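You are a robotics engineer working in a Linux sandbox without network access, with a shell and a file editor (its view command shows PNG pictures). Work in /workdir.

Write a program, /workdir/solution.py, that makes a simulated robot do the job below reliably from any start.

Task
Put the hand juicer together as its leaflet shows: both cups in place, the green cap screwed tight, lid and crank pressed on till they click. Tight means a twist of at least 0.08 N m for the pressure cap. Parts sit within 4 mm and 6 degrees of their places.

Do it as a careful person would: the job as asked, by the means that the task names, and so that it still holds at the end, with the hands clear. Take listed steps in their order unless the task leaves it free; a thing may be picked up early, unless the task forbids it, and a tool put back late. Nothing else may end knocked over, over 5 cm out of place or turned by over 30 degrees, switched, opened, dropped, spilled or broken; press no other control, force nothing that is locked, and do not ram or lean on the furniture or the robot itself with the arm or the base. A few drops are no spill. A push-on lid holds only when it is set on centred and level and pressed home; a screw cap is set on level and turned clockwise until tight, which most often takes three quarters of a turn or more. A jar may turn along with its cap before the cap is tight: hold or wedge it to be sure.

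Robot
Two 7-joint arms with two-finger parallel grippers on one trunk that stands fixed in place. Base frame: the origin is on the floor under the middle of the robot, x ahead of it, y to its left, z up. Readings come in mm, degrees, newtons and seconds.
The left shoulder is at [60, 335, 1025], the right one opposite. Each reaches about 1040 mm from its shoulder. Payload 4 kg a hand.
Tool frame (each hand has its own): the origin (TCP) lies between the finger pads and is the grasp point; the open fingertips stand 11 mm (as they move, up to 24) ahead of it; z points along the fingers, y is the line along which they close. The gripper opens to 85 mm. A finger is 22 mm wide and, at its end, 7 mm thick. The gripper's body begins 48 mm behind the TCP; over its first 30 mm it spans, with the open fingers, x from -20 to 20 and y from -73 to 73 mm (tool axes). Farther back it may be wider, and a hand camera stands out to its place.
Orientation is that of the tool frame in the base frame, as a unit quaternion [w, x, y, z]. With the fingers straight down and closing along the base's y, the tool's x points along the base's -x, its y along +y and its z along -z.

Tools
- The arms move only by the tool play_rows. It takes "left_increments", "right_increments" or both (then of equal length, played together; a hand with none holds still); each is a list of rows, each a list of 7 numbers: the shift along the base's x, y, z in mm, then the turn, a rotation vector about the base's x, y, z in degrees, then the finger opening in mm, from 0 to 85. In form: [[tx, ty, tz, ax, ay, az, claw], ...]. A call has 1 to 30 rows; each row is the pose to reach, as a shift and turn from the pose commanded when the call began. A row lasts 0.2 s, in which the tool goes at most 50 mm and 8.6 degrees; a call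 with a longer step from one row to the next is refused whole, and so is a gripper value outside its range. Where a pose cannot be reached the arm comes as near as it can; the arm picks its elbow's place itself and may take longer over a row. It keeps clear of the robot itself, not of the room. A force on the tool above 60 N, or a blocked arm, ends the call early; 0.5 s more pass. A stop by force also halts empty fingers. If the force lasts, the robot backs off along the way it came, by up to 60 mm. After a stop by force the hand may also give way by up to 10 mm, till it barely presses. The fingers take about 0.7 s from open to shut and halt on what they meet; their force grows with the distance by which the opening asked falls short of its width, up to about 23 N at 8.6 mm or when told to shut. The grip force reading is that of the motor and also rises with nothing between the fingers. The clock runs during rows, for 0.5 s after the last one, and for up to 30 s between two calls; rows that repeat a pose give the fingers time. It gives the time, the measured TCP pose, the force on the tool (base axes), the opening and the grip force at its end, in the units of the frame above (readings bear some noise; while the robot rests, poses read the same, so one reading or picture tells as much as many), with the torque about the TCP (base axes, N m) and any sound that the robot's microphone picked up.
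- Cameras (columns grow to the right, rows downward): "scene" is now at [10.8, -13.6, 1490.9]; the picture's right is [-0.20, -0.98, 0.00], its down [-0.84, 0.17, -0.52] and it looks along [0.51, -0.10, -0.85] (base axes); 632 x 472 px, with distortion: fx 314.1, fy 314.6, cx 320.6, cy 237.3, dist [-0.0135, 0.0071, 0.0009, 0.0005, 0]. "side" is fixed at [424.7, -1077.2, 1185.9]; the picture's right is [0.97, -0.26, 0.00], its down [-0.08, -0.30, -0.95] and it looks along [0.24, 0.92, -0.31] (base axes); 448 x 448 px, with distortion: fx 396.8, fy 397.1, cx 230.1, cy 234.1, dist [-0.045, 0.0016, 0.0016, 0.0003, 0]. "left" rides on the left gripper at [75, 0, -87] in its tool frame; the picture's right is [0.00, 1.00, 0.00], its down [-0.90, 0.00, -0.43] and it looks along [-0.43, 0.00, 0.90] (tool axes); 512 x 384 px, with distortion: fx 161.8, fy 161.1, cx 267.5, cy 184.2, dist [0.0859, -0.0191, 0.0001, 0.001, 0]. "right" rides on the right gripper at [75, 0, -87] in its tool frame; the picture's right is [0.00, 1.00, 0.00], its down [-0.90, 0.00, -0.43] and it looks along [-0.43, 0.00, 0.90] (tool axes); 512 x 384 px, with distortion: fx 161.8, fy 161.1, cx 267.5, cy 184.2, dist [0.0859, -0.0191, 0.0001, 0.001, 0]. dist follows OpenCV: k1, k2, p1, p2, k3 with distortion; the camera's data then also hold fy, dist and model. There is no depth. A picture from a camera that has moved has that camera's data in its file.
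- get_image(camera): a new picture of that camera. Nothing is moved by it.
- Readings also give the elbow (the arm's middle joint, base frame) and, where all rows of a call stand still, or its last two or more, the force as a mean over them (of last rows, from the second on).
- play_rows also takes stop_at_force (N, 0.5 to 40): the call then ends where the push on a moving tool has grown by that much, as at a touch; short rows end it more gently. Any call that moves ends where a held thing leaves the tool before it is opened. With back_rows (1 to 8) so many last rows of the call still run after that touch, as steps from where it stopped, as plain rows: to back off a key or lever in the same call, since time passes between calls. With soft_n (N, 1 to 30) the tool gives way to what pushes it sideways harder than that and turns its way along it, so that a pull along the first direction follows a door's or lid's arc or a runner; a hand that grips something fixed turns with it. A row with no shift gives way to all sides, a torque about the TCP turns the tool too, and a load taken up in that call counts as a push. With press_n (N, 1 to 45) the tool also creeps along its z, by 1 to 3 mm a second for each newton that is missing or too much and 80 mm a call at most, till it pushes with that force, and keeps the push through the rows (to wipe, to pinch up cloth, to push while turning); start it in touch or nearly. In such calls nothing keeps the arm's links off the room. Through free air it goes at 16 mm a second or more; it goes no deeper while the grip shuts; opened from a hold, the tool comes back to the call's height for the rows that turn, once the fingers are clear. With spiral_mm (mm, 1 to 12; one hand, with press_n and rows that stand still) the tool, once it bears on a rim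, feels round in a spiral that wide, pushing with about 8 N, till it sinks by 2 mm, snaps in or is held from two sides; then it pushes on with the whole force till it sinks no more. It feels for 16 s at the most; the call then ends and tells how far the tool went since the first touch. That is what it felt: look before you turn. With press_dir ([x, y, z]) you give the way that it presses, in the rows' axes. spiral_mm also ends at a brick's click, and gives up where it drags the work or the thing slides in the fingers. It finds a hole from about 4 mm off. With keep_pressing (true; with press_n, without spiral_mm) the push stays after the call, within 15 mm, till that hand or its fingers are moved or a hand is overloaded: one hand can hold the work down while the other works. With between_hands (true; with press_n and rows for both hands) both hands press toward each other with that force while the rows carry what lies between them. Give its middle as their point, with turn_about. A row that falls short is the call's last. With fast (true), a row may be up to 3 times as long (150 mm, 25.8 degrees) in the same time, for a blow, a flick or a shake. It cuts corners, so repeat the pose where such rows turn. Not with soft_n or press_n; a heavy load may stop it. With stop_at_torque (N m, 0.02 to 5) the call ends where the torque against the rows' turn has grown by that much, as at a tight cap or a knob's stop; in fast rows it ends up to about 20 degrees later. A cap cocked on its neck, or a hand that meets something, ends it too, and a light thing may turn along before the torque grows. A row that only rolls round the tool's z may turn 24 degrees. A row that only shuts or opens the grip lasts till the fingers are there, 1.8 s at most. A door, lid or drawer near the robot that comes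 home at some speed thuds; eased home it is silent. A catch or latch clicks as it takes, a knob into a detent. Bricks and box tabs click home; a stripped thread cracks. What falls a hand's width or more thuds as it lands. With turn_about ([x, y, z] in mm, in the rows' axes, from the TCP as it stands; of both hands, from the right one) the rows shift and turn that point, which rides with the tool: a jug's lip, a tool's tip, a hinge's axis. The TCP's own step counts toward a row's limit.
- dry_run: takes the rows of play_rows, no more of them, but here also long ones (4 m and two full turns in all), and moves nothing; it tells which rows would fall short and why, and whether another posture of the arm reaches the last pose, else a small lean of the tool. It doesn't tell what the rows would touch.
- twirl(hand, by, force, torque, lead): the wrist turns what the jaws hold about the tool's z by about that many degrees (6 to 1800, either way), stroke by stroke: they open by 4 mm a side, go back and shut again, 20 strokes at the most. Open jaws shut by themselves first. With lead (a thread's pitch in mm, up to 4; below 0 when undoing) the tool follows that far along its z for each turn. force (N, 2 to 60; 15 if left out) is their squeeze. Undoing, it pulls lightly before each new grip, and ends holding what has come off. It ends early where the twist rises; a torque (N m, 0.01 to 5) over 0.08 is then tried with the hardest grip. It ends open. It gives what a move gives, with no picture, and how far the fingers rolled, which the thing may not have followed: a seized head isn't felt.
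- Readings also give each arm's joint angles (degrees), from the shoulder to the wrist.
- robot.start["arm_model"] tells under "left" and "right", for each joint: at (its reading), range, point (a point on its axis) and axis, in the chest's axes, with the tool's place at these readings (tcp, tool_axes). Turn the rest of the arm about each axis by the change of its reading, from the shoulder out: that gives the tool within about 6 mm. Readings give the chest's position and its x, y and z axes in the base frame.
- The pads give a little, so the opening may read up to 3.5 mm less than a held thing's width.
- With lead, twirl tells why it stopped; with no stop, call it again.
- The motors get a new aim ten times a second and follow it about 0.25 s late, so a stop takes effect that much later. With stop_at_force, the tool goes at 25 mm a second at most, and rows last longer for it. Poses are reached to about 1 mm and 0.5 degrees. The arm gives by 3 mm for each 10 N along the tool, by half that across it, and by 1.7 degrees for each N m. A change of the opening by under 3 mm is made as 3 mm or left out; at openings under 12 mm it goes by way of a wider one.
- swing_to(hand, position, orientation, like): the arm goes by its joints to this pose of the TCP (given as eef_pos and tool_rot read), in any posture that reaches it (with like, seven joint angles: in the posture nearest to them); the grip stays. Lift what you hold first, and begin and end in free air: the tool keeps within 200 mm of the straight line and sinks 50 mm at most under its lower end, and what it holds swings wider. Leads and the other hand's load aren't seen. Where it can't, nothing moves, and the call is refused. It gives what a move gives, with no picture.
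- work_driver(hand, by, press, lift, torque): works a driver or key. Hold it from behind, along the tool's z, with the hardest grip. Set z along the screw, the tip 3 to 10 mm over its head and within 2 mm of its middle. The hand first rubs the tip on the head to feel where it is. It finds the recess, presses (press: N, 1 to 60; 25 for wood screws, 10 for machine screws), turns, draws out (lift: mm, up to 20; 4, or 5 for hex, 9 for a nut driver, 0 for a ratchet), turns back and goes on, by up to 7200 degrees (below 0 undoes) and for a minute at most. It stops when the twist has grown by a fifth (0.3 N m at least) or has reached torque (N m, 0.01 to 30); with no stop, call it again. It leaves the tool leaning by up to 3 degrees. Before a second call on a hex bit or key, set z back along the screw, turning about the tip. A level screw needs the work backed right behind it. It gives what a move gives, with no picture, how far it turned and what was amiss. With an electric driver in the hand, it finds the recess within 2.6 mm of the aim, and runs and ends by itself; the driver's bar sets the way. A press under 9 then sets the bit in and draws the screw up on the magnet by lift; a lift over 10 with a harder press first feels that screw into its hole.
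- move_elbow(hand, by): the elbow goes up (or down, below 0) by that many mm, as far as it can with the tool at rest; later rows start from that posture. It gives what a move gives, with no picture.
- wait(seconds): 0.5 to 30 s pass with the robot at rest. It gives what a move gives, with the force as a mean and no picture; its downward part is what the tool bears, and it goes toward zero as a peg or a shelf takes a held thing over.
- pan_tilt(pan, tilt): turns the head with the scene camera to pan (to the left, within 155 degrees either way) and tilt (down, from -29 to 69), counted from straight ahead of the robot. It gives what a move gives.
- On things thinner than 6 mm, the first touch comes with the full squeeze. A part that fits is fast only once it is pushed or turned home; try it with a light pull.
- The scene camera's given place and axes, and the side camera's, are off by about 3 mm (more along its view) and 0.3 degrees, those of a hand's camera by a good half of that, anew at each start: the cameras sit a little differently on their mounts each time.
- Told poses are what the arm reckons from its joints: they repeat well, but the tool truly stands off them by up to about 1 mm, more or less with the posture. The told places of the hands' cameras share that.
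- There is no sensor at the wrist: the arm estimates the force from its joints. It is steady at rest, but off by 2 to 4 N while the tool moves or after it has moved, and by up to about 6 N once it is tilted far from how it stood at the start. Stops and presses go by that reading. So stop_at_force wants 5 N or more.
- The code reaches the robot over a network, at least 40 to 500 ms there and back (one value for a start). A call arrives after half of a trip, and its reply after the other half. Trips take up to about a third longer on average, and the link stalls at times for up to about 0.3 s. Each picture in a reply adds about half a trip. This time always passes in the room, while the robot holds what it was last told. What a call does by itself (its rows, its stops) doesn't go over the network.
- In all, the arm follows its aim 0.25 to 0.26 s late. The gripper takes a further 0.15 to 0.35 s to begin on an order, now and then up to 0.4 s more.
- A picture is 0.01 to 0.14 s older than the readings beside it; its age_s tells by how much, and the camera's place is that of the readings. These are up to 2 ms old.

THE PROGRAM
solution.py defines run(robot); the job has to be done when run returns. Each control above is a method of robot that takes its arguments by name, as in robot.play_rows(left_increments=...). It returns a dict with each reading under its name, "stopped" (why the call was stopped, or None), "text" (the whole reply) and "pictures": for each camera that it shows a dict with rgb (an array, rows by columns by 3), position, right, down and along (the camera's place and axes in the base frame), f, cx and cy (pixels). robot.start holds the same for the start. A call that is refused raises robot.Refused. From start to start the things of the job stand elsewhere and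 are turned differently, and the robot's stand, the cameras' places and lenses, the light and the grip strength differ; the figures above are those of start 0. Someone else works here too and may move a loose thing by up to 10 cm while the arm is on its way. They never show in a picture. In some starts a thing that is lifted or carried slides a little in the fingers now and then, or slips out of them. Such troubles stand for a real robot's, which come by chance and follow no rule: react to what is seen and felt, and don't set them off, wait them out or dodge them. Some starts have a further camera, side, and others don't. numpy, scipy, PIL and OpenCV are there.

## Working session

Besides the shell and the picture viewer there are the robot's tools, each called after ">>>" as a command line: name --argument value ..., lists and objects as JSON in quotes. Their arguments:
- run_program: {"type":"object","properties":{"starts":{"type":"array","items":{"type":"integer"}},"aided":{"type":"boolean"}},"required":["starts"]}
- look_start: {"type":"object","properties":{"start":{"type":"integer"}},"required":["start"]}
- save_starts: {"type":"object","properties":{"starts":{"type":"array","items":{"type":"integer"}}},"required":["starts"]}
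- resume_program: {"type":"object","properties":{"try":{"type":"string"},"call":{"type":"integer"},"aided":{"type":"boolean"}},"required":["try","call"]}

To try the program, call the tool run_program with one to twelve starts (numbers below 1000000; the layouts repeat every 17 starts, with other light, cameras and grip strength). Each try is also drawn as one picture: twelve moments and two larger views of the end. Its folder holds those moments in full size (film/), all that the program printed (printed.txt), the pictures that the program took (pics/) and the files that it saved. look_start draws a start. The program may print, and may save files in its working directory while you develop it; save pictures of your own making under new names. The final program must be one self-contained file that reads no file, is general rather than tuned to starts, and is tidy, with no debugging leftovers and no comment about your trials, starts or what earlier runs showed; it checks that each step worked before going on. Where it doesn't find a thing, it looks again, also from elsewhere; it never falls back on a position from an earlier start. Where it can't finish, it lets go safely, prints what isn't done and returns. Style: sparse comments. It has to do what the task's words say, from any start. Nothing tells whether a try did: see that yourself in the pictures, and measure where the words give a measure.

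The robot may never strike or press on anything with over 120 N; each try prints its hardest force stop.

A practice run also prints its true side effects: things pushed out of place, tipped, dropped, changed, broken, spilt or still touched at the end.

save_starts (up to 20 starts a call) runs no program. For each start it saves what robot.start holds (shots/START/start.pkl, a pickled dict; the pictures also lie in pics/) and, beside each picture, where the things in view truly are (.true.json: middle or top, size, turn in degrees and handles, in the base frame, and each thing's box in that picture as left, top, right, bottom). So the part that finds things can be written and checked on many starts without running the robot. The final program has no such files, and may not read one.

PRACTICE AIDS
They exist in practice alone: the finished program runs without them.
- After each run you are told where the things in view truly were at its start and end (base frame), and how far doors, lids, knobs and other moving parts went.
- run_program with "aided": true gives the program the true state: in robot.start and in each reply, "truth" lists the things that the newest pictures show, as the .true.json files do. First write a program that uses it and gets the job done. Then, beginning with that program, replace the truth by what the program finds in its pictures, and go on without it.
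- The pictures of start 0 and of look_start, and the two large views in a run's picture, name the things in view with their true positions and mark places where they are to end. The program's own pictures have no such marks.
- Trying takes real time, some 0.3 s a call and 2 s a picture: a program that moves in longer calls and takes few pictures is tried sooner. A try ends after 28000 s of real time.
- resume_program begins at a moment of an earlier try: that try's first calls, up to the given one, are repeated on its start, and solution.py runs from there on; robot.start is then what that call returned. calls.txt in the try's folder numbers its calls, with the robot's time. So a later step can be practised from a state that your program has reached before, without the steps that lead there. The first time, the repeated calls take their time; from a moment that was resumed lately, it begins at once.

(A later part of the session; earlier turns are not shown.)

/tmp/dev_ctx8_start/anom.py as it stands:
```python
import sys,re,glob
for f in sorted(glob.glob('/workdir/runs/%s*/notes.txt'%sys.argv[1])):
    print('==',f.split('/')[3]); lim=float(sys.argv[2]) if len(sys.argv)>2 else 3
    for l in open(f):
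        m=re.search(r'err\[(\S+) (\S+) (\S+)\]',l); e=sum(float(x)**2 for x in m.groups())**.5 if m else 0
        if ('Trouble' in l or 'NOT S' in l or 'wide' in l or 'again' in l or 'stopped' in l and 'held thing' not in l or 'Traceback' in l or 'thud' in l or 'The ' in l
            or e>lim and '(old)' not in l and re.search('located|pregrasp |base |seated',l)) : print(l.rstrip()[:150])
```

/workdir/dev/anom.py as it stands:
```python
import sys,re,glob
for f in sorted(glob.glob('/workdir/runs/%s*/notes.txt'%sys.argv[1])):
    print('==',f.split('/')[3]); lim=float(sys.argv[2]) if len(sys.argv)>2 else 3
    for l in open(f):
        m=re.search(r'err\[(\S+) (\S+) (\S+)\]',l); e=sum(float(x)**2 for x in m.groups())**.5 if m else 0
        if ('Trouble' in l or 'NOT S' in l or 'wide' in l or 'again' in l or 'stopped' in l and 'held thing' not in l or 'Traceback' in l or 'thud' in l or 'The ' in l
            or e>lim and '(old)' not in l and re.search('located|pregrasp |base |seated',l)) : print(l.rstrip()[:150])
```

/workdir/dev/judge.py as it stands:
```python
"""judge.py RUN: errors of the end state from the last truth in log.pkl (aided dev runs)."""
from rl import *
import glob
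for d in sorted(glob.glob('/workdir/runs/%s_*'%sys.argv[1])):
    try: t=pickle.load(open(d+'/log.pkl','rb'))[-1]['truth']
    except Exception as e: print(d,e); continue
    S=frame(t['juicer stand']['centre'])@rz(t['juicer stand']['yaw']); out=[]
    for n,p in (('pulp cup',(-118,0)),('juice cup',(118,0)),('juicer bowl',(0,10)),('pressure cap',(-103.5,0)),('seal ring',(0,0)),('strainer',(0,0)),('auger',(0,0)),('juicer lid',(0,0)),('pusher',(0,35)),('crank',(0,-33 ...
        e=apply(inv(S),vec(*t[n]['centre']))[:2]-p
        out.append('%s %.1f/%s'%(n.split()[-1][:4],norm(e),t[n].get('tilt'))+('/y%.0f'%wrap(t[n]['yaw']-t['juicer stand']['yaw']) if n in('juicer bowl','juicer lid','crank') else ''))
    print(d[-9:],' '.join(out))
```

>>> run_program --starts '[234,235,236,237,238,239,240,241,242,246,247,249]' --aided true

```text
start 234: the program ran to its end; ended at 1128 s after 560 calls; force stops 0; side effects: none; picture: runs/044_start234/film.png
truly, at the start (base frame, mm): juicer stand middle [665.0, -21.0, 804.0], turned 92.0 degrees; juice cup middle [432.0, -236.0, 784.0], turned 108.0 degrees; juicer bowl middle [536.0, 362.0, 792.0], turned -162.0 degrees; seal ring middle [416.0, 113.0, 756.0], turned -89.0 degrees; auger middle [515.0, -58.0, 823.0], turned -49.0 degrees; strainer middle [629.0, -291.0, 788.0], turned -3.0 degrees; pulp cup middle [583.0, 203.0, 784.0], turned -46.0 degrees; pusher middle [377.0, 183.0, 773.0], turned 48.0 degrees; juicer lid middle [563.0, -435.0, 775.0], turned -3.0 degrees; crank middle [518.0, -174.0, 765.0], turned -57.0 degrees; pressure cap middle [505.0, 228.0, 761.0], turned -96.0 degrees; juicer board middle [537.0, 4.0, 748.0], turned -89.0 degrees
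truly, at the end (base frame, mm): juicer stand middle [665.0, -21.0, 804.0], turned 92.0 degrees; juice cup middle [661.0, 97.0, 790.0], turned 95.0 degrees; juicer bowl middle [655.0, -20.0, 872.0], turned 93.0 degrees; seal ring middle [665.0, -19.0, 841.0], turned 31.0 degrees; auger middle [665.0, -20.0, 921.0], turned 28.0 degrees; strainer middle [664.0, -20.0, 882.0], turned 119.0 degrees; pulp cup middle [669.0, -139.0, 790.0], turned -14.0 degrees; pusher middle [631.0, -21.0, 949.0], turned 170.0 degrees; juicer lid middle [665.0, -19.0, 928.0], turned 95.0 degrees; crank middle [698.0, -20.0, 995.0], turned 89.0 degrees; pressure cap middle [670.0, -123.0, 865.0], turned 118.0 degrees; kitchen cloth middle [587.0, -761.0, 763.0], its own corners [[556.0, -857.0, 746.0], [629.0, -829.0, 741.0], [599.0, -681.0, 741.0], [480.0, -732.0, 741.0]], 24% lying open
done 10;

start 235: the program ran to its end; ended at 1183 s after 683 calls; force stops 0; side effects: none; picture: runs/044_start235/film.png
truly, at the start (base frame, mm): juicer stand middle [619.0, 19.0, 804.0], turned -87.0 degrees; juice cup middle [494.0, -175.0, 784.0], turned 10.0 degrees; juicer bowl middle [527.0, 362.0, 792.0], turned -156.0 degrees; seal ring middle [576.0, -183.0, 756.0], turned 11.0 degrees; auger middle [477.0, -331.0, 823.0], turned -176.0 degrees; strainer middle [732.0, -237.0, 788.0], turned 75.0 degrees; pulp cup middle [817.0, 229.0, 767.0], turned -83.0 degrees; pusher middle [485.0, 110.0, 773.0], turned 76.0 degrees; juicer lid middle [634.0, -389.0, 779.0], turned 99.0 degrees; crank middle [460.0, 56.0, 763.0], turned -162.0 degrees; pressure cap middle [783.0, 66.0, 755.0], turned -77.0 degrees; juicer board middle [599.0, 18.0, 748.0], turned -87.0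 degrees
truly, at the end (base frame, mm): juicer stand middle [619.0, 19.0, 804.0], turned -87.0 degrees; juice cup middle [626.0, -100.0, 790.0], turned -2.0 degrees; juicer bowl middle [628.0, 19.0, 872.0], turned -87.0 degrees; seal ring middle [617.0, 19.0, 841.0], turned -75.0 degrees; auger middle [618.0, 18.0, 921.0], turned 158.0 degrees; strainer middle [617.0, 19.0, 882.0], turned 154.0 degrees; pulp cup middle [611.0, 137.0, 790.0], turned -121.0 degrees; pusher middle [653.0, 20.0, 947.0], turned -163.0 degrees; juicer lid middle [618.0, 19.0, 927.0], turned -88.0 degrees; crank middle [585.0, 17.0, 995.0], turned -87.0 degrees; pressure cap middle [612.0, 123.0, 865.0], turned -77.0 degrees; kitchen cloth middle [638.0, -761.0, 763.0], its own corners [[606.0, -857.0, 746.0], [680.0, -829.0, 741.0], [649.0, -680.0, 741.0], [530.0, -732.0, 741.0]], 24% lying open
done 10;

start 236: the program ran to its end; ended at 1029 s after 573 calls; force stops 0; side effects: none; picture: runs/044_start236/film.png
truly, at the start (base frame, mm): juicer stand middle [549.0, 12.0, 804.0], turned -89.0 degrees; juice cup middle [498.0, -201.0, 784.0], turned 102.0 degrees; juicer bowl middle [479.0, 340.0, 792.0], turned -165.0 degrees; seal ring middle [505.0, 200.0, 756.0], turned 94.0 degrees; auger middle [399.0, -191.0, 823.0], turned 118.0 degrees; strainer middle [660.0, -307.0, 788.0], turned -89.0 degrees; pulp cup middle [400.0, -3.0, 784.0], turned 15.0 degrees; pusher middle [401.0, -80.0, 773.0], turned -98.0 degrees; juicer lid middle [504.0, -343.0, 779.0], turned 144.0 degrees; crank middle [677.0, 3.0, 765.0], turned 146.0 degrees; pressure cap middle [380.0, 170.0, 761.0], turned 88.0 degrees; juicer board middle [529.0, 11.0, 748.0], turned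 -89.0 degrees
truly, at the end (base frame, mm): juicer stand middle [549.0, 12.0, 804.0], turned -89.0 degrees; juice cup middle [552.0, -107.0, 790.0], turned -122.0 degrees; juicer bowl middle [559.0, 12.0, 872.0], turned -89.0 degrees; seal ring middle [550.0, 12.0, 841.0], turned 50.0 degrees; auger middle [550.0, 12.0, 921.0], turned 121.0 degrees; strainer middle [550.0, 11.0, 882.0], turned 47.0 degrees; pulp cup middle [546.0, 131.0, 790.0], turned 106.0 degrees; pusher middle [584.0, 14.0, 947.0], turned -79.0 degrees; juicer lid middle [549.0, 11.0, 927.0], turned -86.0 degrees; crank middle [517.0, 12.0, 995.0], turned -90.0 degrees; pressure cap middle [548.0, 115.0, 865.0], turned -2.0 degrees; kitchen cloth middle [587.0, -661.0, 763.0], its own corners [[556.0, -757.0, 746.0], [629.0, -729.0, 741.0], [599.0, -581.0, 741.0], [480.0, -632.0, 741.0]], 24% lying open
done 10; [465] crank: there is no way to take it.

start 237: the program ran to its end; ended at 1056 s after 508 calls; force stops 0; side effects: none; picture: runs/044_start237/film.png
truly, at the start (base frame, mm): juicer stand middle [611.0, 114.0, 804.0], turned -89.0 degrees; juice cup middle [462.0, -47.0, 784.0], turned 61.0 degrees; juicer bowl middle [549.0, 506.0, 792.0], turned -139.0 degrees; seal ring middle [463.0, 180.0, 756.0], turned 65.0 degrees; auger middle [552.0, -104.0, 823.0], turned 15.0 degrees; strainer middle [738.0, -138.0, 788.0], turned -132.0 degrees; pulp cup middle [440.0, 313.0, 784.0], turned -16.0 degrees; pusher middle [470.0, -251.0, 773.0], turned 36.0 degrees; juicer lid middle [615.0, -318.0, 776.0], turned -175.0 degrees; crank middle [549.0, 310.0, 765.0], turned -142.0 degrees; pressure cap middle [733.0, 315.0, 761.0], turned 154.0 degrees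; juicer board middle [591.0, 114.0, 748.0], turned -89.0 degrees
truly, at the end (base frame, mm): juicer stand middle [611.0, 114.0, 804.0], turned -89.0 degrees; juice cup middle [612.0, -4.0, 790.0], turned 151.0 degrees; juicer bowl middle [620.0, 115.0, 872.0], turned -91.0 degrees; seal ring middle [610.0, 114.0, 841.0], turned -68.0 degrees; auger middle [610.0, 115.0, 921.0], turned 30.0 degrees; strainer middle [610.0, 114.0, 882.0], turned -57.0 degrees; pulp cup middle [610.0, 232.0, 790.0], turned 43.0 degrees; pusher middle [645.0, 115.0, 949.0], turned 143.0 degrees; juicer lid middle [610.0, 115.0, 928.0], turned -90.0 degrees; crank middle [577.0, 115.0, 995.0], turned -91.0 degrees; pressure cap middle [611.0, 219.0, 865.0], turned 154.0 degrees; kitchen cloth middle [638.0, -661.0, 763.0], its own corners [[606.0, -757.0, 746.0], [679.0, -729.0, 741.0], [649.0, -580.0, 741.0], [530.0, -632.0, 741.0]], 24% lying open
done 10; [41] pulp cup: the fingers missed it.

start 238: the program ran to its end; ended at 997 s after 539 calls; force stops 0; side effects: none; picture: runs/044_start238/film.png
truly, at the start (base frame, mm): juicer stand middle [650.0, -95.0, 804.0], turned -91.0 degrees; juice cup middle [546.0, -334.0, 784.0], turned -165.0 degrees; juicer bowl middle [745.0, 275.0, 792.0], turned -17.0 degrees; seal ring middle [512.0, -7.0, 756.0], turned -4.0 degrees; auger middle [486.0, -424.0, 823.0], turned -156.0 degrees; strainer middle [825.0, -376.0, 781.0], turned 1.0 degrees; pulp cup middle [487.0, 117.0, 784.0], turned -12.0 degrees; pusher middle [477.0, -260.0, 773.0], turned 78.0 degrees; juicer lid middle [649.0, -480.0, 779.0], turned -80.0 degrees; crank middle [483.0, -103.0, 764.0], turned 121.0 degrees; pressure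 cap middle [796.0, 55.0, 761.0], turned 175.0 degrees; juicer board middle [630.0, -94.0, 748.0], turned -91.0 degrees
truly, at the end (base frame, mm): juicer stand middle [650.0, -95.0, 804.0], turned -91.0 degrees; juice cup middle [647.0, -213.0, 790.0], turned -166.0 degrees; juicer bowl middle [660.0, -94.0, 872.0], turned -93.0 degrees; seal ring middle [650.0, -93.0, 841.0], turned -96.0 degrees; auger middle [649.0, -93.0, 921.0], turned -53.0 degrees; strainer middle [650.0, -93.0, 882.0], turned 134.0 degrees; pulp cup middle [653.0, 23.0, 790.0], turned 61.0 degrees; pusher middle [685.0, -95.0, 947.0], turned -31.0 degrees; juicer lid middle [650.0, -93.0, 927.0], turned -93.0 degrees; crank middle [616.0, -92.0, 995.0], turned -92.0 degrees; pressure cap middle [654.0, 10.0, 865.0], turned 97.0 degrees
done 10;

start 239: the program ran to its end; ended at 1033 s after 535 calls; force stops 0; side effects: none; picture: runs/044_start239/film.png
truly, at the start (base frame, mm): juicer stand middle [660.0, -59.0, 804.0], turned -94.0 degrees; juice cup middle [768.0, -346.0, 784.0], turned 63.0 degrees; juicer bowl middle [617.0, 344.0, 792.0], turned -84.0 degrees; seal ring middle [679.0, 152.0, 756.0], turned 122.0 degrees; auger middle [488.0, -138.0, 823.0], turned -75.0 degrees; strainer middle [830.0, -258.0, 775.0], turned 50.0 degrees; pulp cup middle [518.0, 117.0, 784.0], turned 90.0 degrees; pusher middle [579.0, -264.0, 773.0], turned -136.0 degrees; juicer lid middle [580.0, -385.0, 779.0], turned 107.0 degrees; crank middle [489.0, -42.0, 764.0], turned 18.0 degrees; pressure cap middle [799.0, 53.0, 761.0], turned 60.0 degrees; juicer board middle [640.0, -57.0, 748.0], turned -94.0 degrees
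truly, at the end (base frame, mm): juicer stand middle [660.0, -59.0, 804.0], turned -94.0 degrees; juice cup middle [653.0, -176.0, 790.0], turned 150.0 degrees; juicer bowl middle [669.0, -59.0, 872.0], turned -94.0 degrees; seal ring middle [659.0, -58.0, 841.0], turned -153.0 degrees; auger middle [660.0, -59.0, 921.0], turned -5.0 degrees; strainer middle [659.0, -58.0, 882.0], turned 48.0 degrees; pulp cup middle [668.0, 59.0, 790.0], turned 162.0 degrees; pusher middle [694.0, -62.0, 947.0], turned 143.0 degrees; juicer lid middle [660.0, -58.0, 927.0], turned -95.0 degrees; crank middle [627.0, -56.0, 995.0], turned -94.0 degrees; pressure cap middle [667.0, 45.0, 865.0], turned -27.0 degrees
done 10;

start 240: the program ran to its end; ended at 953 s after 529 calls; force stops 0; side effects: none; picture: runs/044_start240/film.png
truly, at the start (base frame, mm): juicer stand middle [617.0, -75.0, 804.0], turned -91.0 degrees; juice cup middle [570.0, -409.0, 784.0], turned -82.0 degrees; juicer bowl middle [517.0, 289.0, 792.0], turned -94.0 degrees; seal ring middle [470.0, 104.0, 756.0], turned -142.0 degrees; auger middle [431.0, -403.0, 823.0], turned 48.0 degrees; strainer middle [687.0, -297.0, 788.0], turned -91.0 degrees; pulp cup middle [474.0, -110.0, 784.0], turned -90.0 degrees; pusher middle [738.0, -117.0, 773.0], turned 102.0 degrees; juicer lid middle [702.0, -438.0, 779.0], turned -96.0 degrees; crank middle [631.0, 111.0, 765.0], turned 48.0 degrees; pressure cap middle [755.0, 171.0, 761.0], turned -122.0 degrees; juicer board middle [597.0, -74.0, 748.0], turned -91.0 degrees
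truly, at the end (base frame, mm): juicer stand middle [617.0, -75.0, 804.0], turned -91.0 degrees; juice cup middle [613.0, -193.0, 790.0], turned -69.0 degrees; juicer bowl middle [626.0, -77.0, 872.0], turned -90.0 degrees; seal ring middle [616.0, -77.0, 841.0], turned -146.0 degrees; auger middle [616.0, -78.0, 921.0], turned -179.0 degrees; strainer middle [616.0, -78.0, 882.0], turned -3.0 degrees; pulp cup middle [619.0, 42.0, 790.0], turned 14.0 degrees; pusher middle [651.0, -79.0, 947.0], turned 10.0 degrees; juicer lid middle [616.0, -78.0, 927.0], turned -92.0 degrees; crank middle [583.0, -78.0, 995.0], turned -90.0 degrees; pressure cap middle [616.0, 26.0, 865.0], turned 163.0 degrees; kitchen cloth middle [638.0, -711.0, 763.0], its own corners [[606.0, -807.0, 746.0], [680.0, -779.0, 741.0], [649.0, -630.0, 741.0], [530.0, -682.0, 741.0]], 24% lying open
done 10;

start 241: the program ran to its end; ended at 1138 s after 636 calls; force stops 0; side effects: none; picture: runs/044_start241/film.png
truly, at the start (base frame, mm): juicer stand middle [494.0, -13.0, 804.0], turned -90.0 degrees; juice cup middle [708.0, -153.0, 767.0], turned 105.0 degrees; juicer bowl middle [498.0, 339.0, 792.0], turned -170.0 degrees; seal ring middle [665.0, -77.0, 744.0], turned 115.0 degrees; auger middle [492.0, -234.0, 823.0], turned 161.0 degrees; strainer middle [707.0, -286.0, 775.0], turned -109.0 degrees; pulp cup middle [313.0, 196.0, 784.0], turned -157.0 degrees; pusher middle [353.0, -72.0, 773.0], turned 121.0 degrees; juicer lid middle [430.0, -432.0, 778.0], turned -132.0 degrees; crank middle [349.0, 60.0, 765.0], turned -64.0 degrees; pressure cap middle [661.0, 158.0, 755.0], turned -93.0 degrees; juicer board middle [474.0, -13.0, 748.0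], turned -90.0 degrees; juicer leaflet middle [853.0, -239.0, 873.0], turned -89.0 degrees
truly, at the end (base frame, mm): juicer stand middle [494.0, -13.0, 804.0], turned -90.0 degrees; juice cup middle [494.0, -132.0, 790.0], turned 104.0 degrees; juicer bowl middle [504.0, -14.0, 872.0], turned -90.0 degrees; seal ring middle [493.0, -14.0, 841.0], turned 138.0 degrees; auger middle [493.0, -14.0, 921.0], turned -63.0 degrees; strainer middle [493.0, -15.0, 882.0], turned -173.0 degrees; pulp cup middle [494.0, 104.0, 790.0], turned 128.0 degrees; pusher middle [528.0, -14.0, 949.0], turned -179.0 degrees; juicer lid middle [493.0, -14.0, 928.0], turned -91.0 degrees; crank middle [460.0, -12.0, 995.0], turned -93.0 degrees; pressure cap middle [493.0, 90.0, 865.0], turned 84.0 degrees; kitchen cloth middle [538.0, -761.0, 763.0], its own corners [[506.0, -857.0, 746.0], [580.0, -829.0, 741.0], [549.0, -680.0, 741.0], [430.0, -732.0, 741.0]], 24% lying open
done 10;

start 242: the program ran to its end; ended at 1225 s after 639 calls; force stops 0; side effects: none; picture: runs/044_start242/film.png
truly, at the start (base frame, mm): juicer stand middle [509.0, 94.0, 804.0], turned -91.0 degrees; juice cup middle [330.0, -91.0, 784.0], turned 81.0 degrees; juicer bowl middle [556.0, 502.0, 792.0], turned 3.0 degrees; seal ring middle [377.0, -5.0, 756.0], turned -1.0 degrees; auger middle [412.0, -158.0, 823.0], turned 8.0 degrees; strainer middle [704.0, -171.0, 775.0], turned 57.0 degrees; pulp cup middle [426.0, 302.0, 784.0], turned -107.0 degrees; pusher middle [651.0, 144.0, 773.0], turned -59.0 degrees; juicer lid middle [536.0, -277.0, 779.0], turned 162.0 degrees; crank middle [660.0, 47.0, 758.0], turned -21.0 degrees; pressure cap middle [563.0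, 361.0, 761.0], turned -47.0 degrees; juicer board middle [489.0, 94.0, 748.0], turned -91.0 degrees
truly, at the end (base frame, mm): juicer stand middle [509.0, 94.0, 804.0], turned -91.0 degrees; juice cup middle [506.0, -24.0, 790.0], turned -10.0 degrees; juicer bowl middle [519.0, 92.0, 872.0], turned -91.0 degrees; seal ring middle [510.0, 93.0, 841.0], turned -109.0 degrees; auger middle [510.0, 92.0, 921.0], turned 20.0 degrees; strainer middle [509.0, 93.0, 882.0], turned -116.0 degrees; pulp cup middle [512.0, 212.0, 790.0], turned -45.0 degrees; pusher middle [545.0, 92.0, 949.0], turned -103.0 degrees; juicer lid middle [510.0, 92.0, 928.0], turned -91.0 degrees; crank middle [477.0, 92.0, 995.0], turned -90.0 degrees; pressure cap middle [512.0, 197.0, 865.0], turned -44.0 degrees; kitchen cloth middle [537.0, -661.0, 763.0], its own corners [[506.0, -757.0, 746.0], [579.0, -729.0, 741.0], [549.0, -581.0, 741.0], [430.0, -632.0, 741.0]], 24% lying open
done 10;

start 246: the program ran to its end; ended at 953 s after 532 calls; force stops 0; side effects: none; picture: runs/044_start246/film.png
truly, at the start (base frame, mm): juicer stand middle [572.0, 29.0, 804.0], turned -86.0 degrees; juice cup middle [342.0, -253.0, 767.0], turned -86.0 degrees; juicer bowl middle [465.0, 365.0, 792.0], turned 16.0 degrees; seal ring middle [425.0, 130.0, 756.0], turned -86.0 degrees; auger middle [447.0, -369.0, 823.0], turned 123.0 degrees; strainer middle [660.0, -186.0, 788.0], turned -86.0 degrees; pulp cup middle [420.0, 220.0, 784.0], turned -86.0 degrees; pusher middle [693.0, 93.0, 773.0], turned 169.0 degrees; juicer lid middle [642.0, -352.0, 779.0], turned 151.0 degrees; crank middle [409.0, -50.0, 764.0], turned 127.0 degrees; pressure cap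 middle [607.0, 242.0, 761.0], turned -10.0 degrees; juicer board middle [552.0, 28.0, 748.0], turned -86.0 degrees
truly, at the end (base frame, mm): juicer stand middle [572.0, 29.0, 804.0], turned -86.0 degrees; juice cup middle [578.0, -89.0, 790.0], turned 65.0 degrees; juicer bowl middle [582.0, 29.0, 872.0], turned -87.0 degrees; seal ring middle [572.0, 29.0, 841.0], turned -68.0 degrees; auger middle [573.0, 28.0, 921.0], turned 108.0 degrees; strainer middle [572.0, 28.0, 882.0], turned 51.0 degrees; pulp cup middle [564.0, 145.0, 790.0], turned -9.0 degrees; pusher middle [608.0, 30.0, 947.0], turned -145.0 degrees; juicer lid middle [572.0, 29.0, 927.0], turned -88.0 degrees; crank middle [540.0, 27.0, 995.0], turned -88.0 degrees; pressure cap middle [567.0, 133.0, 865.0], turned 11.0 degrees; kitchen cloth middle [588.0, -661.0, 763.0], its own corners [[556.0, -757.0, 746.0], [629.0, -729.0, 741.0], [599.0, -580.0, 741.0], [480.0, -632.0, 741.0]], 24% lying open
done 10; [453] crank: the left arm cannot get there.

start 247: the program ran to its end; ended at 931 s after 578 calls; force stops 0; side effects: none; picture: runs/044_start247/film.png
truly, at the start (base frame, mm): juicer stand middle [588.0, -52.0, 804.0], turned -90.0 degrees; juice cup middle [485.0, -260.0, 784.0], turned 165.0 degrees; juicer bowl middle [589.0, 324.0, 792.0], turned -89.0 degrees; seal ring middle [447.0, 94.0, 756.0], turned -26.0 degrees; auger middle [505.0, -385.0, 823.0], turned 139.0 degrees; strainer middle [664.0, -272.0, 788.0], turned -90.0 degrees; pulp cup middle [428.0, 230.0, 784.0], turned 58.0 degrees; pusher middle [747.0, -182.0, 761.0], turned 111.0 degrees; juicer lid middle [662.0, -416.0, 779.0], turned 143.0 degrees; crank middle [448.0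, -46.0, 773.0], turned 0.0 degrees; pressure cap middle [478.0, 315.0, 761.0], turned 62.0 degrees; juicer board middle [568.0, -52.0, 748.0], turned -90.0 degrees
truly, at the end (base frame, mm): juicer stand middle [588.0, -52.0, 804.0], turned -90.0 degrees; juice cup middle [588.0, -171.0, 790.0], turned -63.0 degrees; juicer bowl middle [597.0, -53.0, 872.0], turned -90.0 degrees; seal ring middle [588.0, -53.0, 841.0], turned -26.0 degrees; auger middle [588.0, -53.0, 921.0], turned -88.0 degrees; strainer middle [587.0, -53.0, 882.0], turned 133.0 degrees; pulp cup middle [588.0, 66.0, 790.0], turned 132.0 degrees; pusher middle [623.0, -54.0, 947.0], turned 170.0 degrees; juicer lid middle [587.0, -53.0, 927.0], turned -92.0 degrees; crank middle [554.0, -53.0, 995.0], turned -90.0 degrees; pressure cap middle [587.0, 51.0, 865.0], turned 77.0 degrees; kitchen cloth middle [638.0, -761.0, 763.0], its own corners [[606.0, -857.0, 746.0], [680.0, -829.0, 741.0], [649.0, -680.0, 741.0], [530.0, -732.0, 741.0]], 24% lying open
done 10; [256] seal: it is no longer where it was.

start 249: the program ran to its end; ended at 1092 s after 551 calls; force stops 0; side effects: none; picture: runs/044_start249/film.png
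truly, at the start (base frame, mm): juicer stand middle [516.0, -15.0, 804.0], turned -87.0 degrees; juice cup middle [513.0, -232.0, 784.0], turned -41.0 degrees; juicer bowl middle [507.0, 354.0, 792.0], turned 31.0 degrees; seal ring middle [366.0, 105.0, 756.0], turned 43.0 degrees; auger middle [446.0, -331.0, 823.0], turned 109.0 degrees; strainer middle [733.0, 67.0, 775.0], turned 89.0 degrees; pulp cup middle [364.0, 177.0, 784.0], turned -87.0 degrees; pusher middle [411.0, -200.0, 773.0], turned 89.0 degrees; juicer lid middle [573.0, -361.0, 779.0], turned -85.0 degrees; crank middle [353.0, -21.0, 765.0], turned -152.0 degrees; pressure cap middle [435.0, 168.0, 761.0], turned 76.0 degrees; juicer board middle [496.0, -16.0, 748.0], turned -87.0 degrees; juicer leaflet middle [851.0, -337.0, 873.0], turned -91.0 degrees
truly, at the end (base frame, mm): juicer stand middle [516.0, -15.0, 804.0], turned -87.0 degrees; juice cup middle [523.0, -133.0, 790.0], turned 98.0 degrees; juicer bowl middle [525.0, -13.0, 872.0], turned -87.0 degrees; seal ring middle [515.0, -13.0, 841.0], turned -45.0 degrees; auger middle [515.0, -13.0, 921.0], turned 128.0 degrees; strainer middle [516.0, -14.0, 882.0], turned 132.0 degrees; pulp cup middle [509.0, 103.0, 790.0], turned 7.0 degrees; pusher middle [551.0, -10.0, 949.0], turned 168.0 degrees; juicer lid middle [515.0, -13.0, 928.0], turned -86.0 degrees; crank middle [482.0, -16.0, 995.0], turned -85.0 degrees; pressure cap middle [510.0, 90.0, 865.0], turned 173.0 degrees; kitchen cloth middle [538.0, -761.0, 763.0], its own corners [[506.0, -857.0, 746.0], [580.0, -829.0, 741.0], [549.0, -680.0, 741.0], [430.0, -732.0, 741.0]], 24% lying open
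done 10; [139] cap: it is no longer where it was.
```

```bash
cd /workdir/dev; python3 judge.py 044; python3 anom.py 044 | cut -c1-200; for s in 240 242 249 238; do echo == $s; grep "bowl" ../runs/044_start$s/notes.txt | grep "seated\|SEATED\|true\|lowered\|base bowl" | cut -c1-160; done
```

```text
_start234 cup 0.1/0 cup 0.1/0 bowl 1.3/0/y1 cap 2.0/0 ring 2.0/0 stra 1.4/0 auge 1.0/0 lid 2.0/0/y3 push 1.6/0 cran 0.2/0/y-3
_start235 cup 1.8/0 cup 1.4/0 bowl 1.1/0/y0 cap 1.7/0 ring 2.0/0 stra 2.0/0 auge 1.4/0 lid 1.0/0/y-1 push 1.3/0 cran 1.1/0/y0
_start236 cup 1.4/0 cup 1.4/0 bowl 0.2/0/y0 cap 0.9/0 ring 1.0/0 stra 1.4/0 auge 1.0/0 lid 1.0/0/y3 push 1.4/0 cran 1.1/0/y-1
_start237 cup 1.1/0 cup 1.1/0 bowl 1.3/0/y-2 cap 2.4/0 ring 1.0/0 stra 1.0/0 auge 1.4/0 lid 1.4/0/y-1 push 1.1/0 cran 1.9/0/y-2
_start238 cup 0.9/0 cup 0.9/0 bowl 1.2/0/y-2 cap 2.7/0 ring 2.0/0 stra 2.0/0 auge 2.2/0 lid 2.0/0/y-2 push 0.6/0 cran 2.6/0/y-1
_start239 cup 0.4/0 cup 1.4/0 bowl 1.2/0/y0 cap 0.8/0 ring 1.4/0 stra 1.4/0 auge 0.0/0 lid 1.0/0/y-1 push 1.1/0 cran 0.7/0/y0
_start240 cup 1.0/0 cup 1.9/0 bowl 2.1/0/y1 cap 3.7/0 ring 2.2/0 stra 3.2/0 auge 3.2/0 lid 3.2/0/y-1 push 3.5/0 cran 3.7/0/y1
_start241 cup 1.0/0 cup 1.0/0 bowl 1.0/0/y0 cap 1.1/0 ring 1.4/0 stra 2.2/0 auge 1.4/0 lid 1.4/0/y-1 push 1.4/0 cran 1.4/0/y-3
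_start242 cup 0.9/0 cup 0.9/0 bowl 1.8/0/y0 cap 1.3/0 ring 1.4/0 stra 1.0/0 auge 2.2/0 lid 2.2/0/y0 push 1.7/0 cran 2.8/0/y1
_start246 cup 1.7/0 cup 2.2/0 bowl 0.7/0/y-1 cap 2.3/0 ring 0.0/0 stra 1.0/0 auge 1.4/0 lid 0.0/0/y-2 push 1.8/0 cran 1.0/0/y-2
_start247 cup 0.0/0 cup 1.0/0 bowl 1.4/0/y0 cap 1.1/0 ring 1.0/0 stra 1.4/0 auge 1.0/0 lid 1.4/0/y-2 push 2.0/0 cran 1.4/0/y0
_start249 cup 0.8/0 cup 0.8/0 bowl 1.8/0/y0 cap 1.7/0 ring 2.2/0 stra 1.0/0 auge 2.2/0 lid 2.2/0/y1 push 3.2/0 cran 1.3/0/y2
== 044_start234
327 683s pregrasp again auger: score=0.38 by=1.02 err[0.2 0.4 -0.2] tilt 0:0
== 044_start235
129 217s wide juice cup: score=0.17 at=[329.0 43.5 777.5]
135 229s located juice cup: score=0.22 by=134.78 err[-41.3 315.7 -0.4] tilt 103:0
141 236s located juice cup: score=0.26 by=391.23 err[-15.0 -74.6 -7.6] tilt 93:0
154 255s wide juice cup: score=0.43 at=[493.8 -174.2 751.9] err[-15.0 -74.6 -7.6] tilt 93:0
== 044_start236
293 527s located strainer: score=0.29 by=0.27 err[55.1 -49.6 0.0] tilt 0:0
311 554s wide strainer: score=0.64 at=[605.0 -256.3 751.9] err[-0.2 1.0 0.0] tilt 0:0
465 820s located crank: score=0.55 by=1.78 err[-0.4 1.7 -2.7] tilt 81:86
465 Trouble with the crank: there is no way to take it.
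== 044_start237
41 Trouble with the pulp cup: the fingers missed it.
== 044_start238
== 044_start239
355 692s pregrasp again auger: score=0.35 by=7.52 err[0.1 -0.6 0.0] tilt 0:0
== 044_start240
96 172s pregrasp again bowl: score=0.33 by=0.39 err[-0.8 -0.6 0.5] tilt 0:0 yaw -0.4
== 044_start241
94 181s pregrasp again juice cup: score=0.32 by=0.88 err[-0.2 0.6 -0.1] tilt 87:88
558 990s located crank: score=0.63 by=3.08 err[0.9 -1.5 -2.5] tilt 86:86
563 1001s pregrasp crank: score=0.57 err[0.9 -1.5 -2.5] tilt 86:86
== 044_start242
== 044_start246
453 Trouble with the crank: the left arm cannot get there.
== 044_start247
256 437s pregrasp seal: score=0.01 err[-15.6 -40.2 -0.7] tilt 0:0
256 437s pregrasp again seal: score=0.67 by=40.08 err[-15.6 -40.2 -0.7] tilt 0:0
256 Trouble with the seal: it is no longer where it was.
339 576s NOT SEATED strainer: share=0.61 off=[3.4 1.7 -0.64] tilt=0.63 yaw=0.00 err[0.2 -0.5 -0.8] tilt 1:0
346 582s NOT SEATED strainer: share=0.63 off=[3.6 0.83 -0.97] tilt=0.23 yaw=0.00 err[0.4 -1.0 -1.2] tilt 0:0
== 044_start249
139 291s pregrasp cap: score=0.00 err[-14.2 -65.5 0.3] tilt 1:0
139 291s pregrasp again cap: score=0.57 by=66.79 err[-14.2 -65.5 0.3] tilt 1:0
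139 Trouble with the cap: it is no longer where it was.
== 240
110 202s lowered bowl: left=1.88 force=[1.3 0.70 2.3] err[-1.7 -0.3 0.6] tilt 0:0 yaw 0.7
115 210s seated bowl: share=0.51 off=[0.19 0.97 0.84] tilt=0.10 yaw=-0.17 err[-1.5 -0.4 -0.2] tilt 0:0 yaw 0.5
141 249s base bowl: eyes=2 err[-0.9 -0.3 -0.1] tilt 0:0 yaw 0.7
229 429s seated bowl: share=0.49 off=[-2.2 -0.16 0.43] tilt=0.38 yaw=-2.45 err[-0.5 -1.0 -0.2] tilt 0:0 yaw 0.2
229 429s true? bowl: yaw=-2.45 aside=2.24 err[-0.5 -1.0 -0.2] tilt 0:0 yaw 0.2
246 458s seated bowl: share=0.51 off=[-0.05 -0.13 0.15] tilt=0.13 yaw=-0.27 err[-0.5 -1.0 -0.1] tilt 0:0 yaw 0.4
246 458s true? bowl: yaw=-0.27 aside=0.14 err[-0.5 -1.0 -0.1] tilt 0:0 yaw 0.4
271 499s base bowl: eyes=2 err[-0.7 -0.4 -0.1] tilt 0:0 yaw 0.3
303 548s base bowl: eyes=2 err[-2.1 -1.5 -0.1] tilt 0:0 yaw -1.4
338 609s base bowl: eyes=2 err[-1.4 -1.7 0.0] tilt 0:0 yaw -1.1
526 943s seated bowl: share=0.51 off=[1.4 -0.06 0.66] tilt=0.98 yaw=1.77 err[-0.8 -0.3 -0.1] tilt 0:0 yaw 0.4
526 943s true? bowl: yaw=1.77 aside=1.40 err[-0.8 -0.3 -0.1] tilt 0:0 yaw 0.4
== 242
127 252s lowered bowl: left=1.59 force=[0.00 -0.50 0.40] err[-0.4 -0.3 0.3] tilt 0:0 yaw -0.2
132 260s seated bowl: share=0.55 off=[0.44 -0.23 0.59] tilt=0.16 yaw=0.06 err[-0.3 -0.2 -0.2] tilt 0:0 yaw -0.2
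160 309s base bowl: eyes=2 err[-0.5 -0.4 -0.2] tilt 0:0 yaw 0.0
251 502s seated bowl: share=0.55 off=[-1.9 -0.83 0.18] tilt=0.09 yaw=-1.83 err[-0.0 0.4 -0.2] tilt 0:0 yaw -0.1
251 502s true? bowl: yaw=-1.83 aside=2.07 err[-0.0 0.4 -0.2] tilt 0:0 yaw -0.1
266 523s seated bowl: share=0.56 off=[0.75 0.30 0.30] tilt=0.17 yaw=0.33 err[-0.2 0.0 -0.2] tilt 0:0 yaw 0.1
266 523s true? bowl: yaw=0.33 aside=0.81 err[-0.2 0.0 -0.2] tilt 0:0 yaw 0.1
293 576s base bowl: eyes=2 err[-0.2 0.3 -0.1] tilt 0:0 yaw 0.0
301 588s base bowl: eyes=2 err[-0.1 0.1 -0.1] tilt 0:0 yaw -0.0
309 601s base bowl: eyes=2 err[-0.1 -0.0 -0.1] tilt 0:0 yaw -0.0
317 613s base bowl: eyes=2 err[0.0 0.1 -0.0] tilt 0:0 yaw -0.0
325 626s base bowl: eyes=2 err[0.0 0.1 -0.0] tilt 0:0 yaw -0.1
333 639s base bowl: eyes=2 err[0.1 0.1 0.0] tilt 0:0 yaw -0.1
339 648s base bowl: eyes=2 err[-0.0 -0.1 0.0] tilt 0:0 yaw -0.1
347 660s base bowl: eyes=2 err[-0.0 -0.1 0.1] tilt 0:0 yaw -0.1
355 673s base bowl: eyes=2 err[-0.2 0.8 0.1] tilt 0:0 yaw -0.0
420 808s base bowl: eyes=2 err[0.0 0.3 0.2] tilt 0:0 yaw -1.8
456 875s base bowl: eyes=2 err[0.3 0.9 0.2] tilt 0:0 yaw -1.3
621 1189s seated bowl: share=0.56 off=[2.8 -0.18 0.33] tilt=0.15 yaw=1.46 err[-0.8 -0.1 -0.2] tilt 0:0 yaw 0.2
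621 1189s true? bowl: yaw=1.46 aside=2.76 err[-0.8 -0.1 -0.2] tilt 0:0 yaw 0.2
636 1213s seated bowl: share=0.54 off=[1.5 -0.08 0.07] tilt=0.52 yaw=0.05 err[-0.7 0.1 -0.1] tilt 0:0 yaw -0.2
636 1213s true? bowl: yaw=0.05 aside=1.54 err[-0.7 0.1 -0.1] tilt 0:0 yaw -0.2
== 249
119 252s lowered bowl: left=1.76 force=[-0.20 -0.20 2.2] err[0.1 -1.3 0.6] tilt 0:0 yaw 0.3
126 267s seated bowl: share=0.60 off=[-0.63 -0.12 0.50] tilt=0.05 yaw=-0.25 err[0.3 -1.1 -0.0] tilt 0:0 yaw 0.2
163 329s base bowl: eyes=2 err[0.3 -0.8 0.1] tilt 0:0 yaw 0.1
250 515s seated bowl: share=0.56 off=[0.79 0.09 0.42] tilt=0.34 yaw=-0.10 err[-0.2 -0.4 -0.0] tilt 0:0 yaw 0.4
250 515s true? bowl: yaw=-0.10 aside=0.79 err[-0.2 -0.4 -0.0] tilt 0:0 yaw 0.4
277 567s base bowl: eyes=2 err[-0.8 -0.6 0.1] tilt 0:0 yaw 0.4
338 692s base bowl: eyes=2 err[0.0 -0.4 0.2] tilt 0:0 yaw 0.4
371 751s base bowl: eyes=2 err[-0.7 -0.6 0.2] tilt 0:0 yaw 1.2
531 1052s seated bowl: share=0.55 off=[-2.7 -0.43 -0.04] tilt=0.44 yaw=-1.60 err[0.3 -0.0 0.0] tilt 0:0 yaw -0.1
531 1052s true? bowl: yaw=-1.60 aside=2.70 err[0.3 -0.0 0.0] tilt 0:0 yaw -0.1
548 1082s seated bowl: share=0.54 off=[-1.3 -0.26 -0.22] tilt=0.52 yaw=-0.24 err[0.5 0.0 0.0] tilt 0:0 yaw 0.2
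548 1082s true? bowl: yaw=-0.24 aside=1.32 err[0.5 0.0 0.0] tilt 0:0 yaw 0.2
== 238
117 232s lowered bowl: left=2.06 force=[0.50 1.5 0.00] err[-0.7 -0.4 0.7] tilt 0:0 yaw 0.5
122 239s seated bowl: share=0.50 off=[-0.30 0.49 0.71] tilt=0.22 yaw=-0.15 err[-0.3 -0.5 -0.2] tilt 0:0 yaw 0.4
146 273s base bowl: eyes=2 err[-0.5 -0.6 -0.1] tilt 0:0 yaw 0.6
239 464s seated bowl: share=0.52 off=[-2.2 -0.26 0.90] tilt=0.23 yaw=-2.88 err[0.6 -0.3 -0.2] tilt 0:0 yaw -0.3
239 464s true? bowl: yaw=-2.88 aside=2.21 err[0.6 -0.3 -0.2] tilt 0:0 yaw -0.3
258 500s seated bowl: share=0.53 off=[-0.32 -0.68 0.75] tilt=0.21 yaw=-0.99 err[0.1 -0.8 -0.2] tilt 0:0 yaw -0.4
258 500s true? bowl: yaw=-0.99 aside=0.75 err[0.1 -0.8 -0.2] tilt 0:0 yaw -0.4
284 539s base bowl: eyes=2 err[-0.2 0.3 -0.1] tilt 0:0 yaw -0.5
344 643s base bowl: eyes=2 err[0.8 -0.2 0.0] tilt 0:0 yaw 0.4
381 710s base bowl: eyes=2 err[0.7 -0.2 0.1] tilt 0:0 yaw 0.5
536 987s seated bowl: share=0.61 off=[-1.6 -0.02 -0.08] tilt=0.92 yaw=-1.35 err[-0.0 0.2 -0.2] tilt 0:0 yaw 0.2
536 987s true? bowl: yaw=-1.35 aside=1.60 err[-0.0 0.2 -0.2] tilt 0:0 yaw 0.2
```

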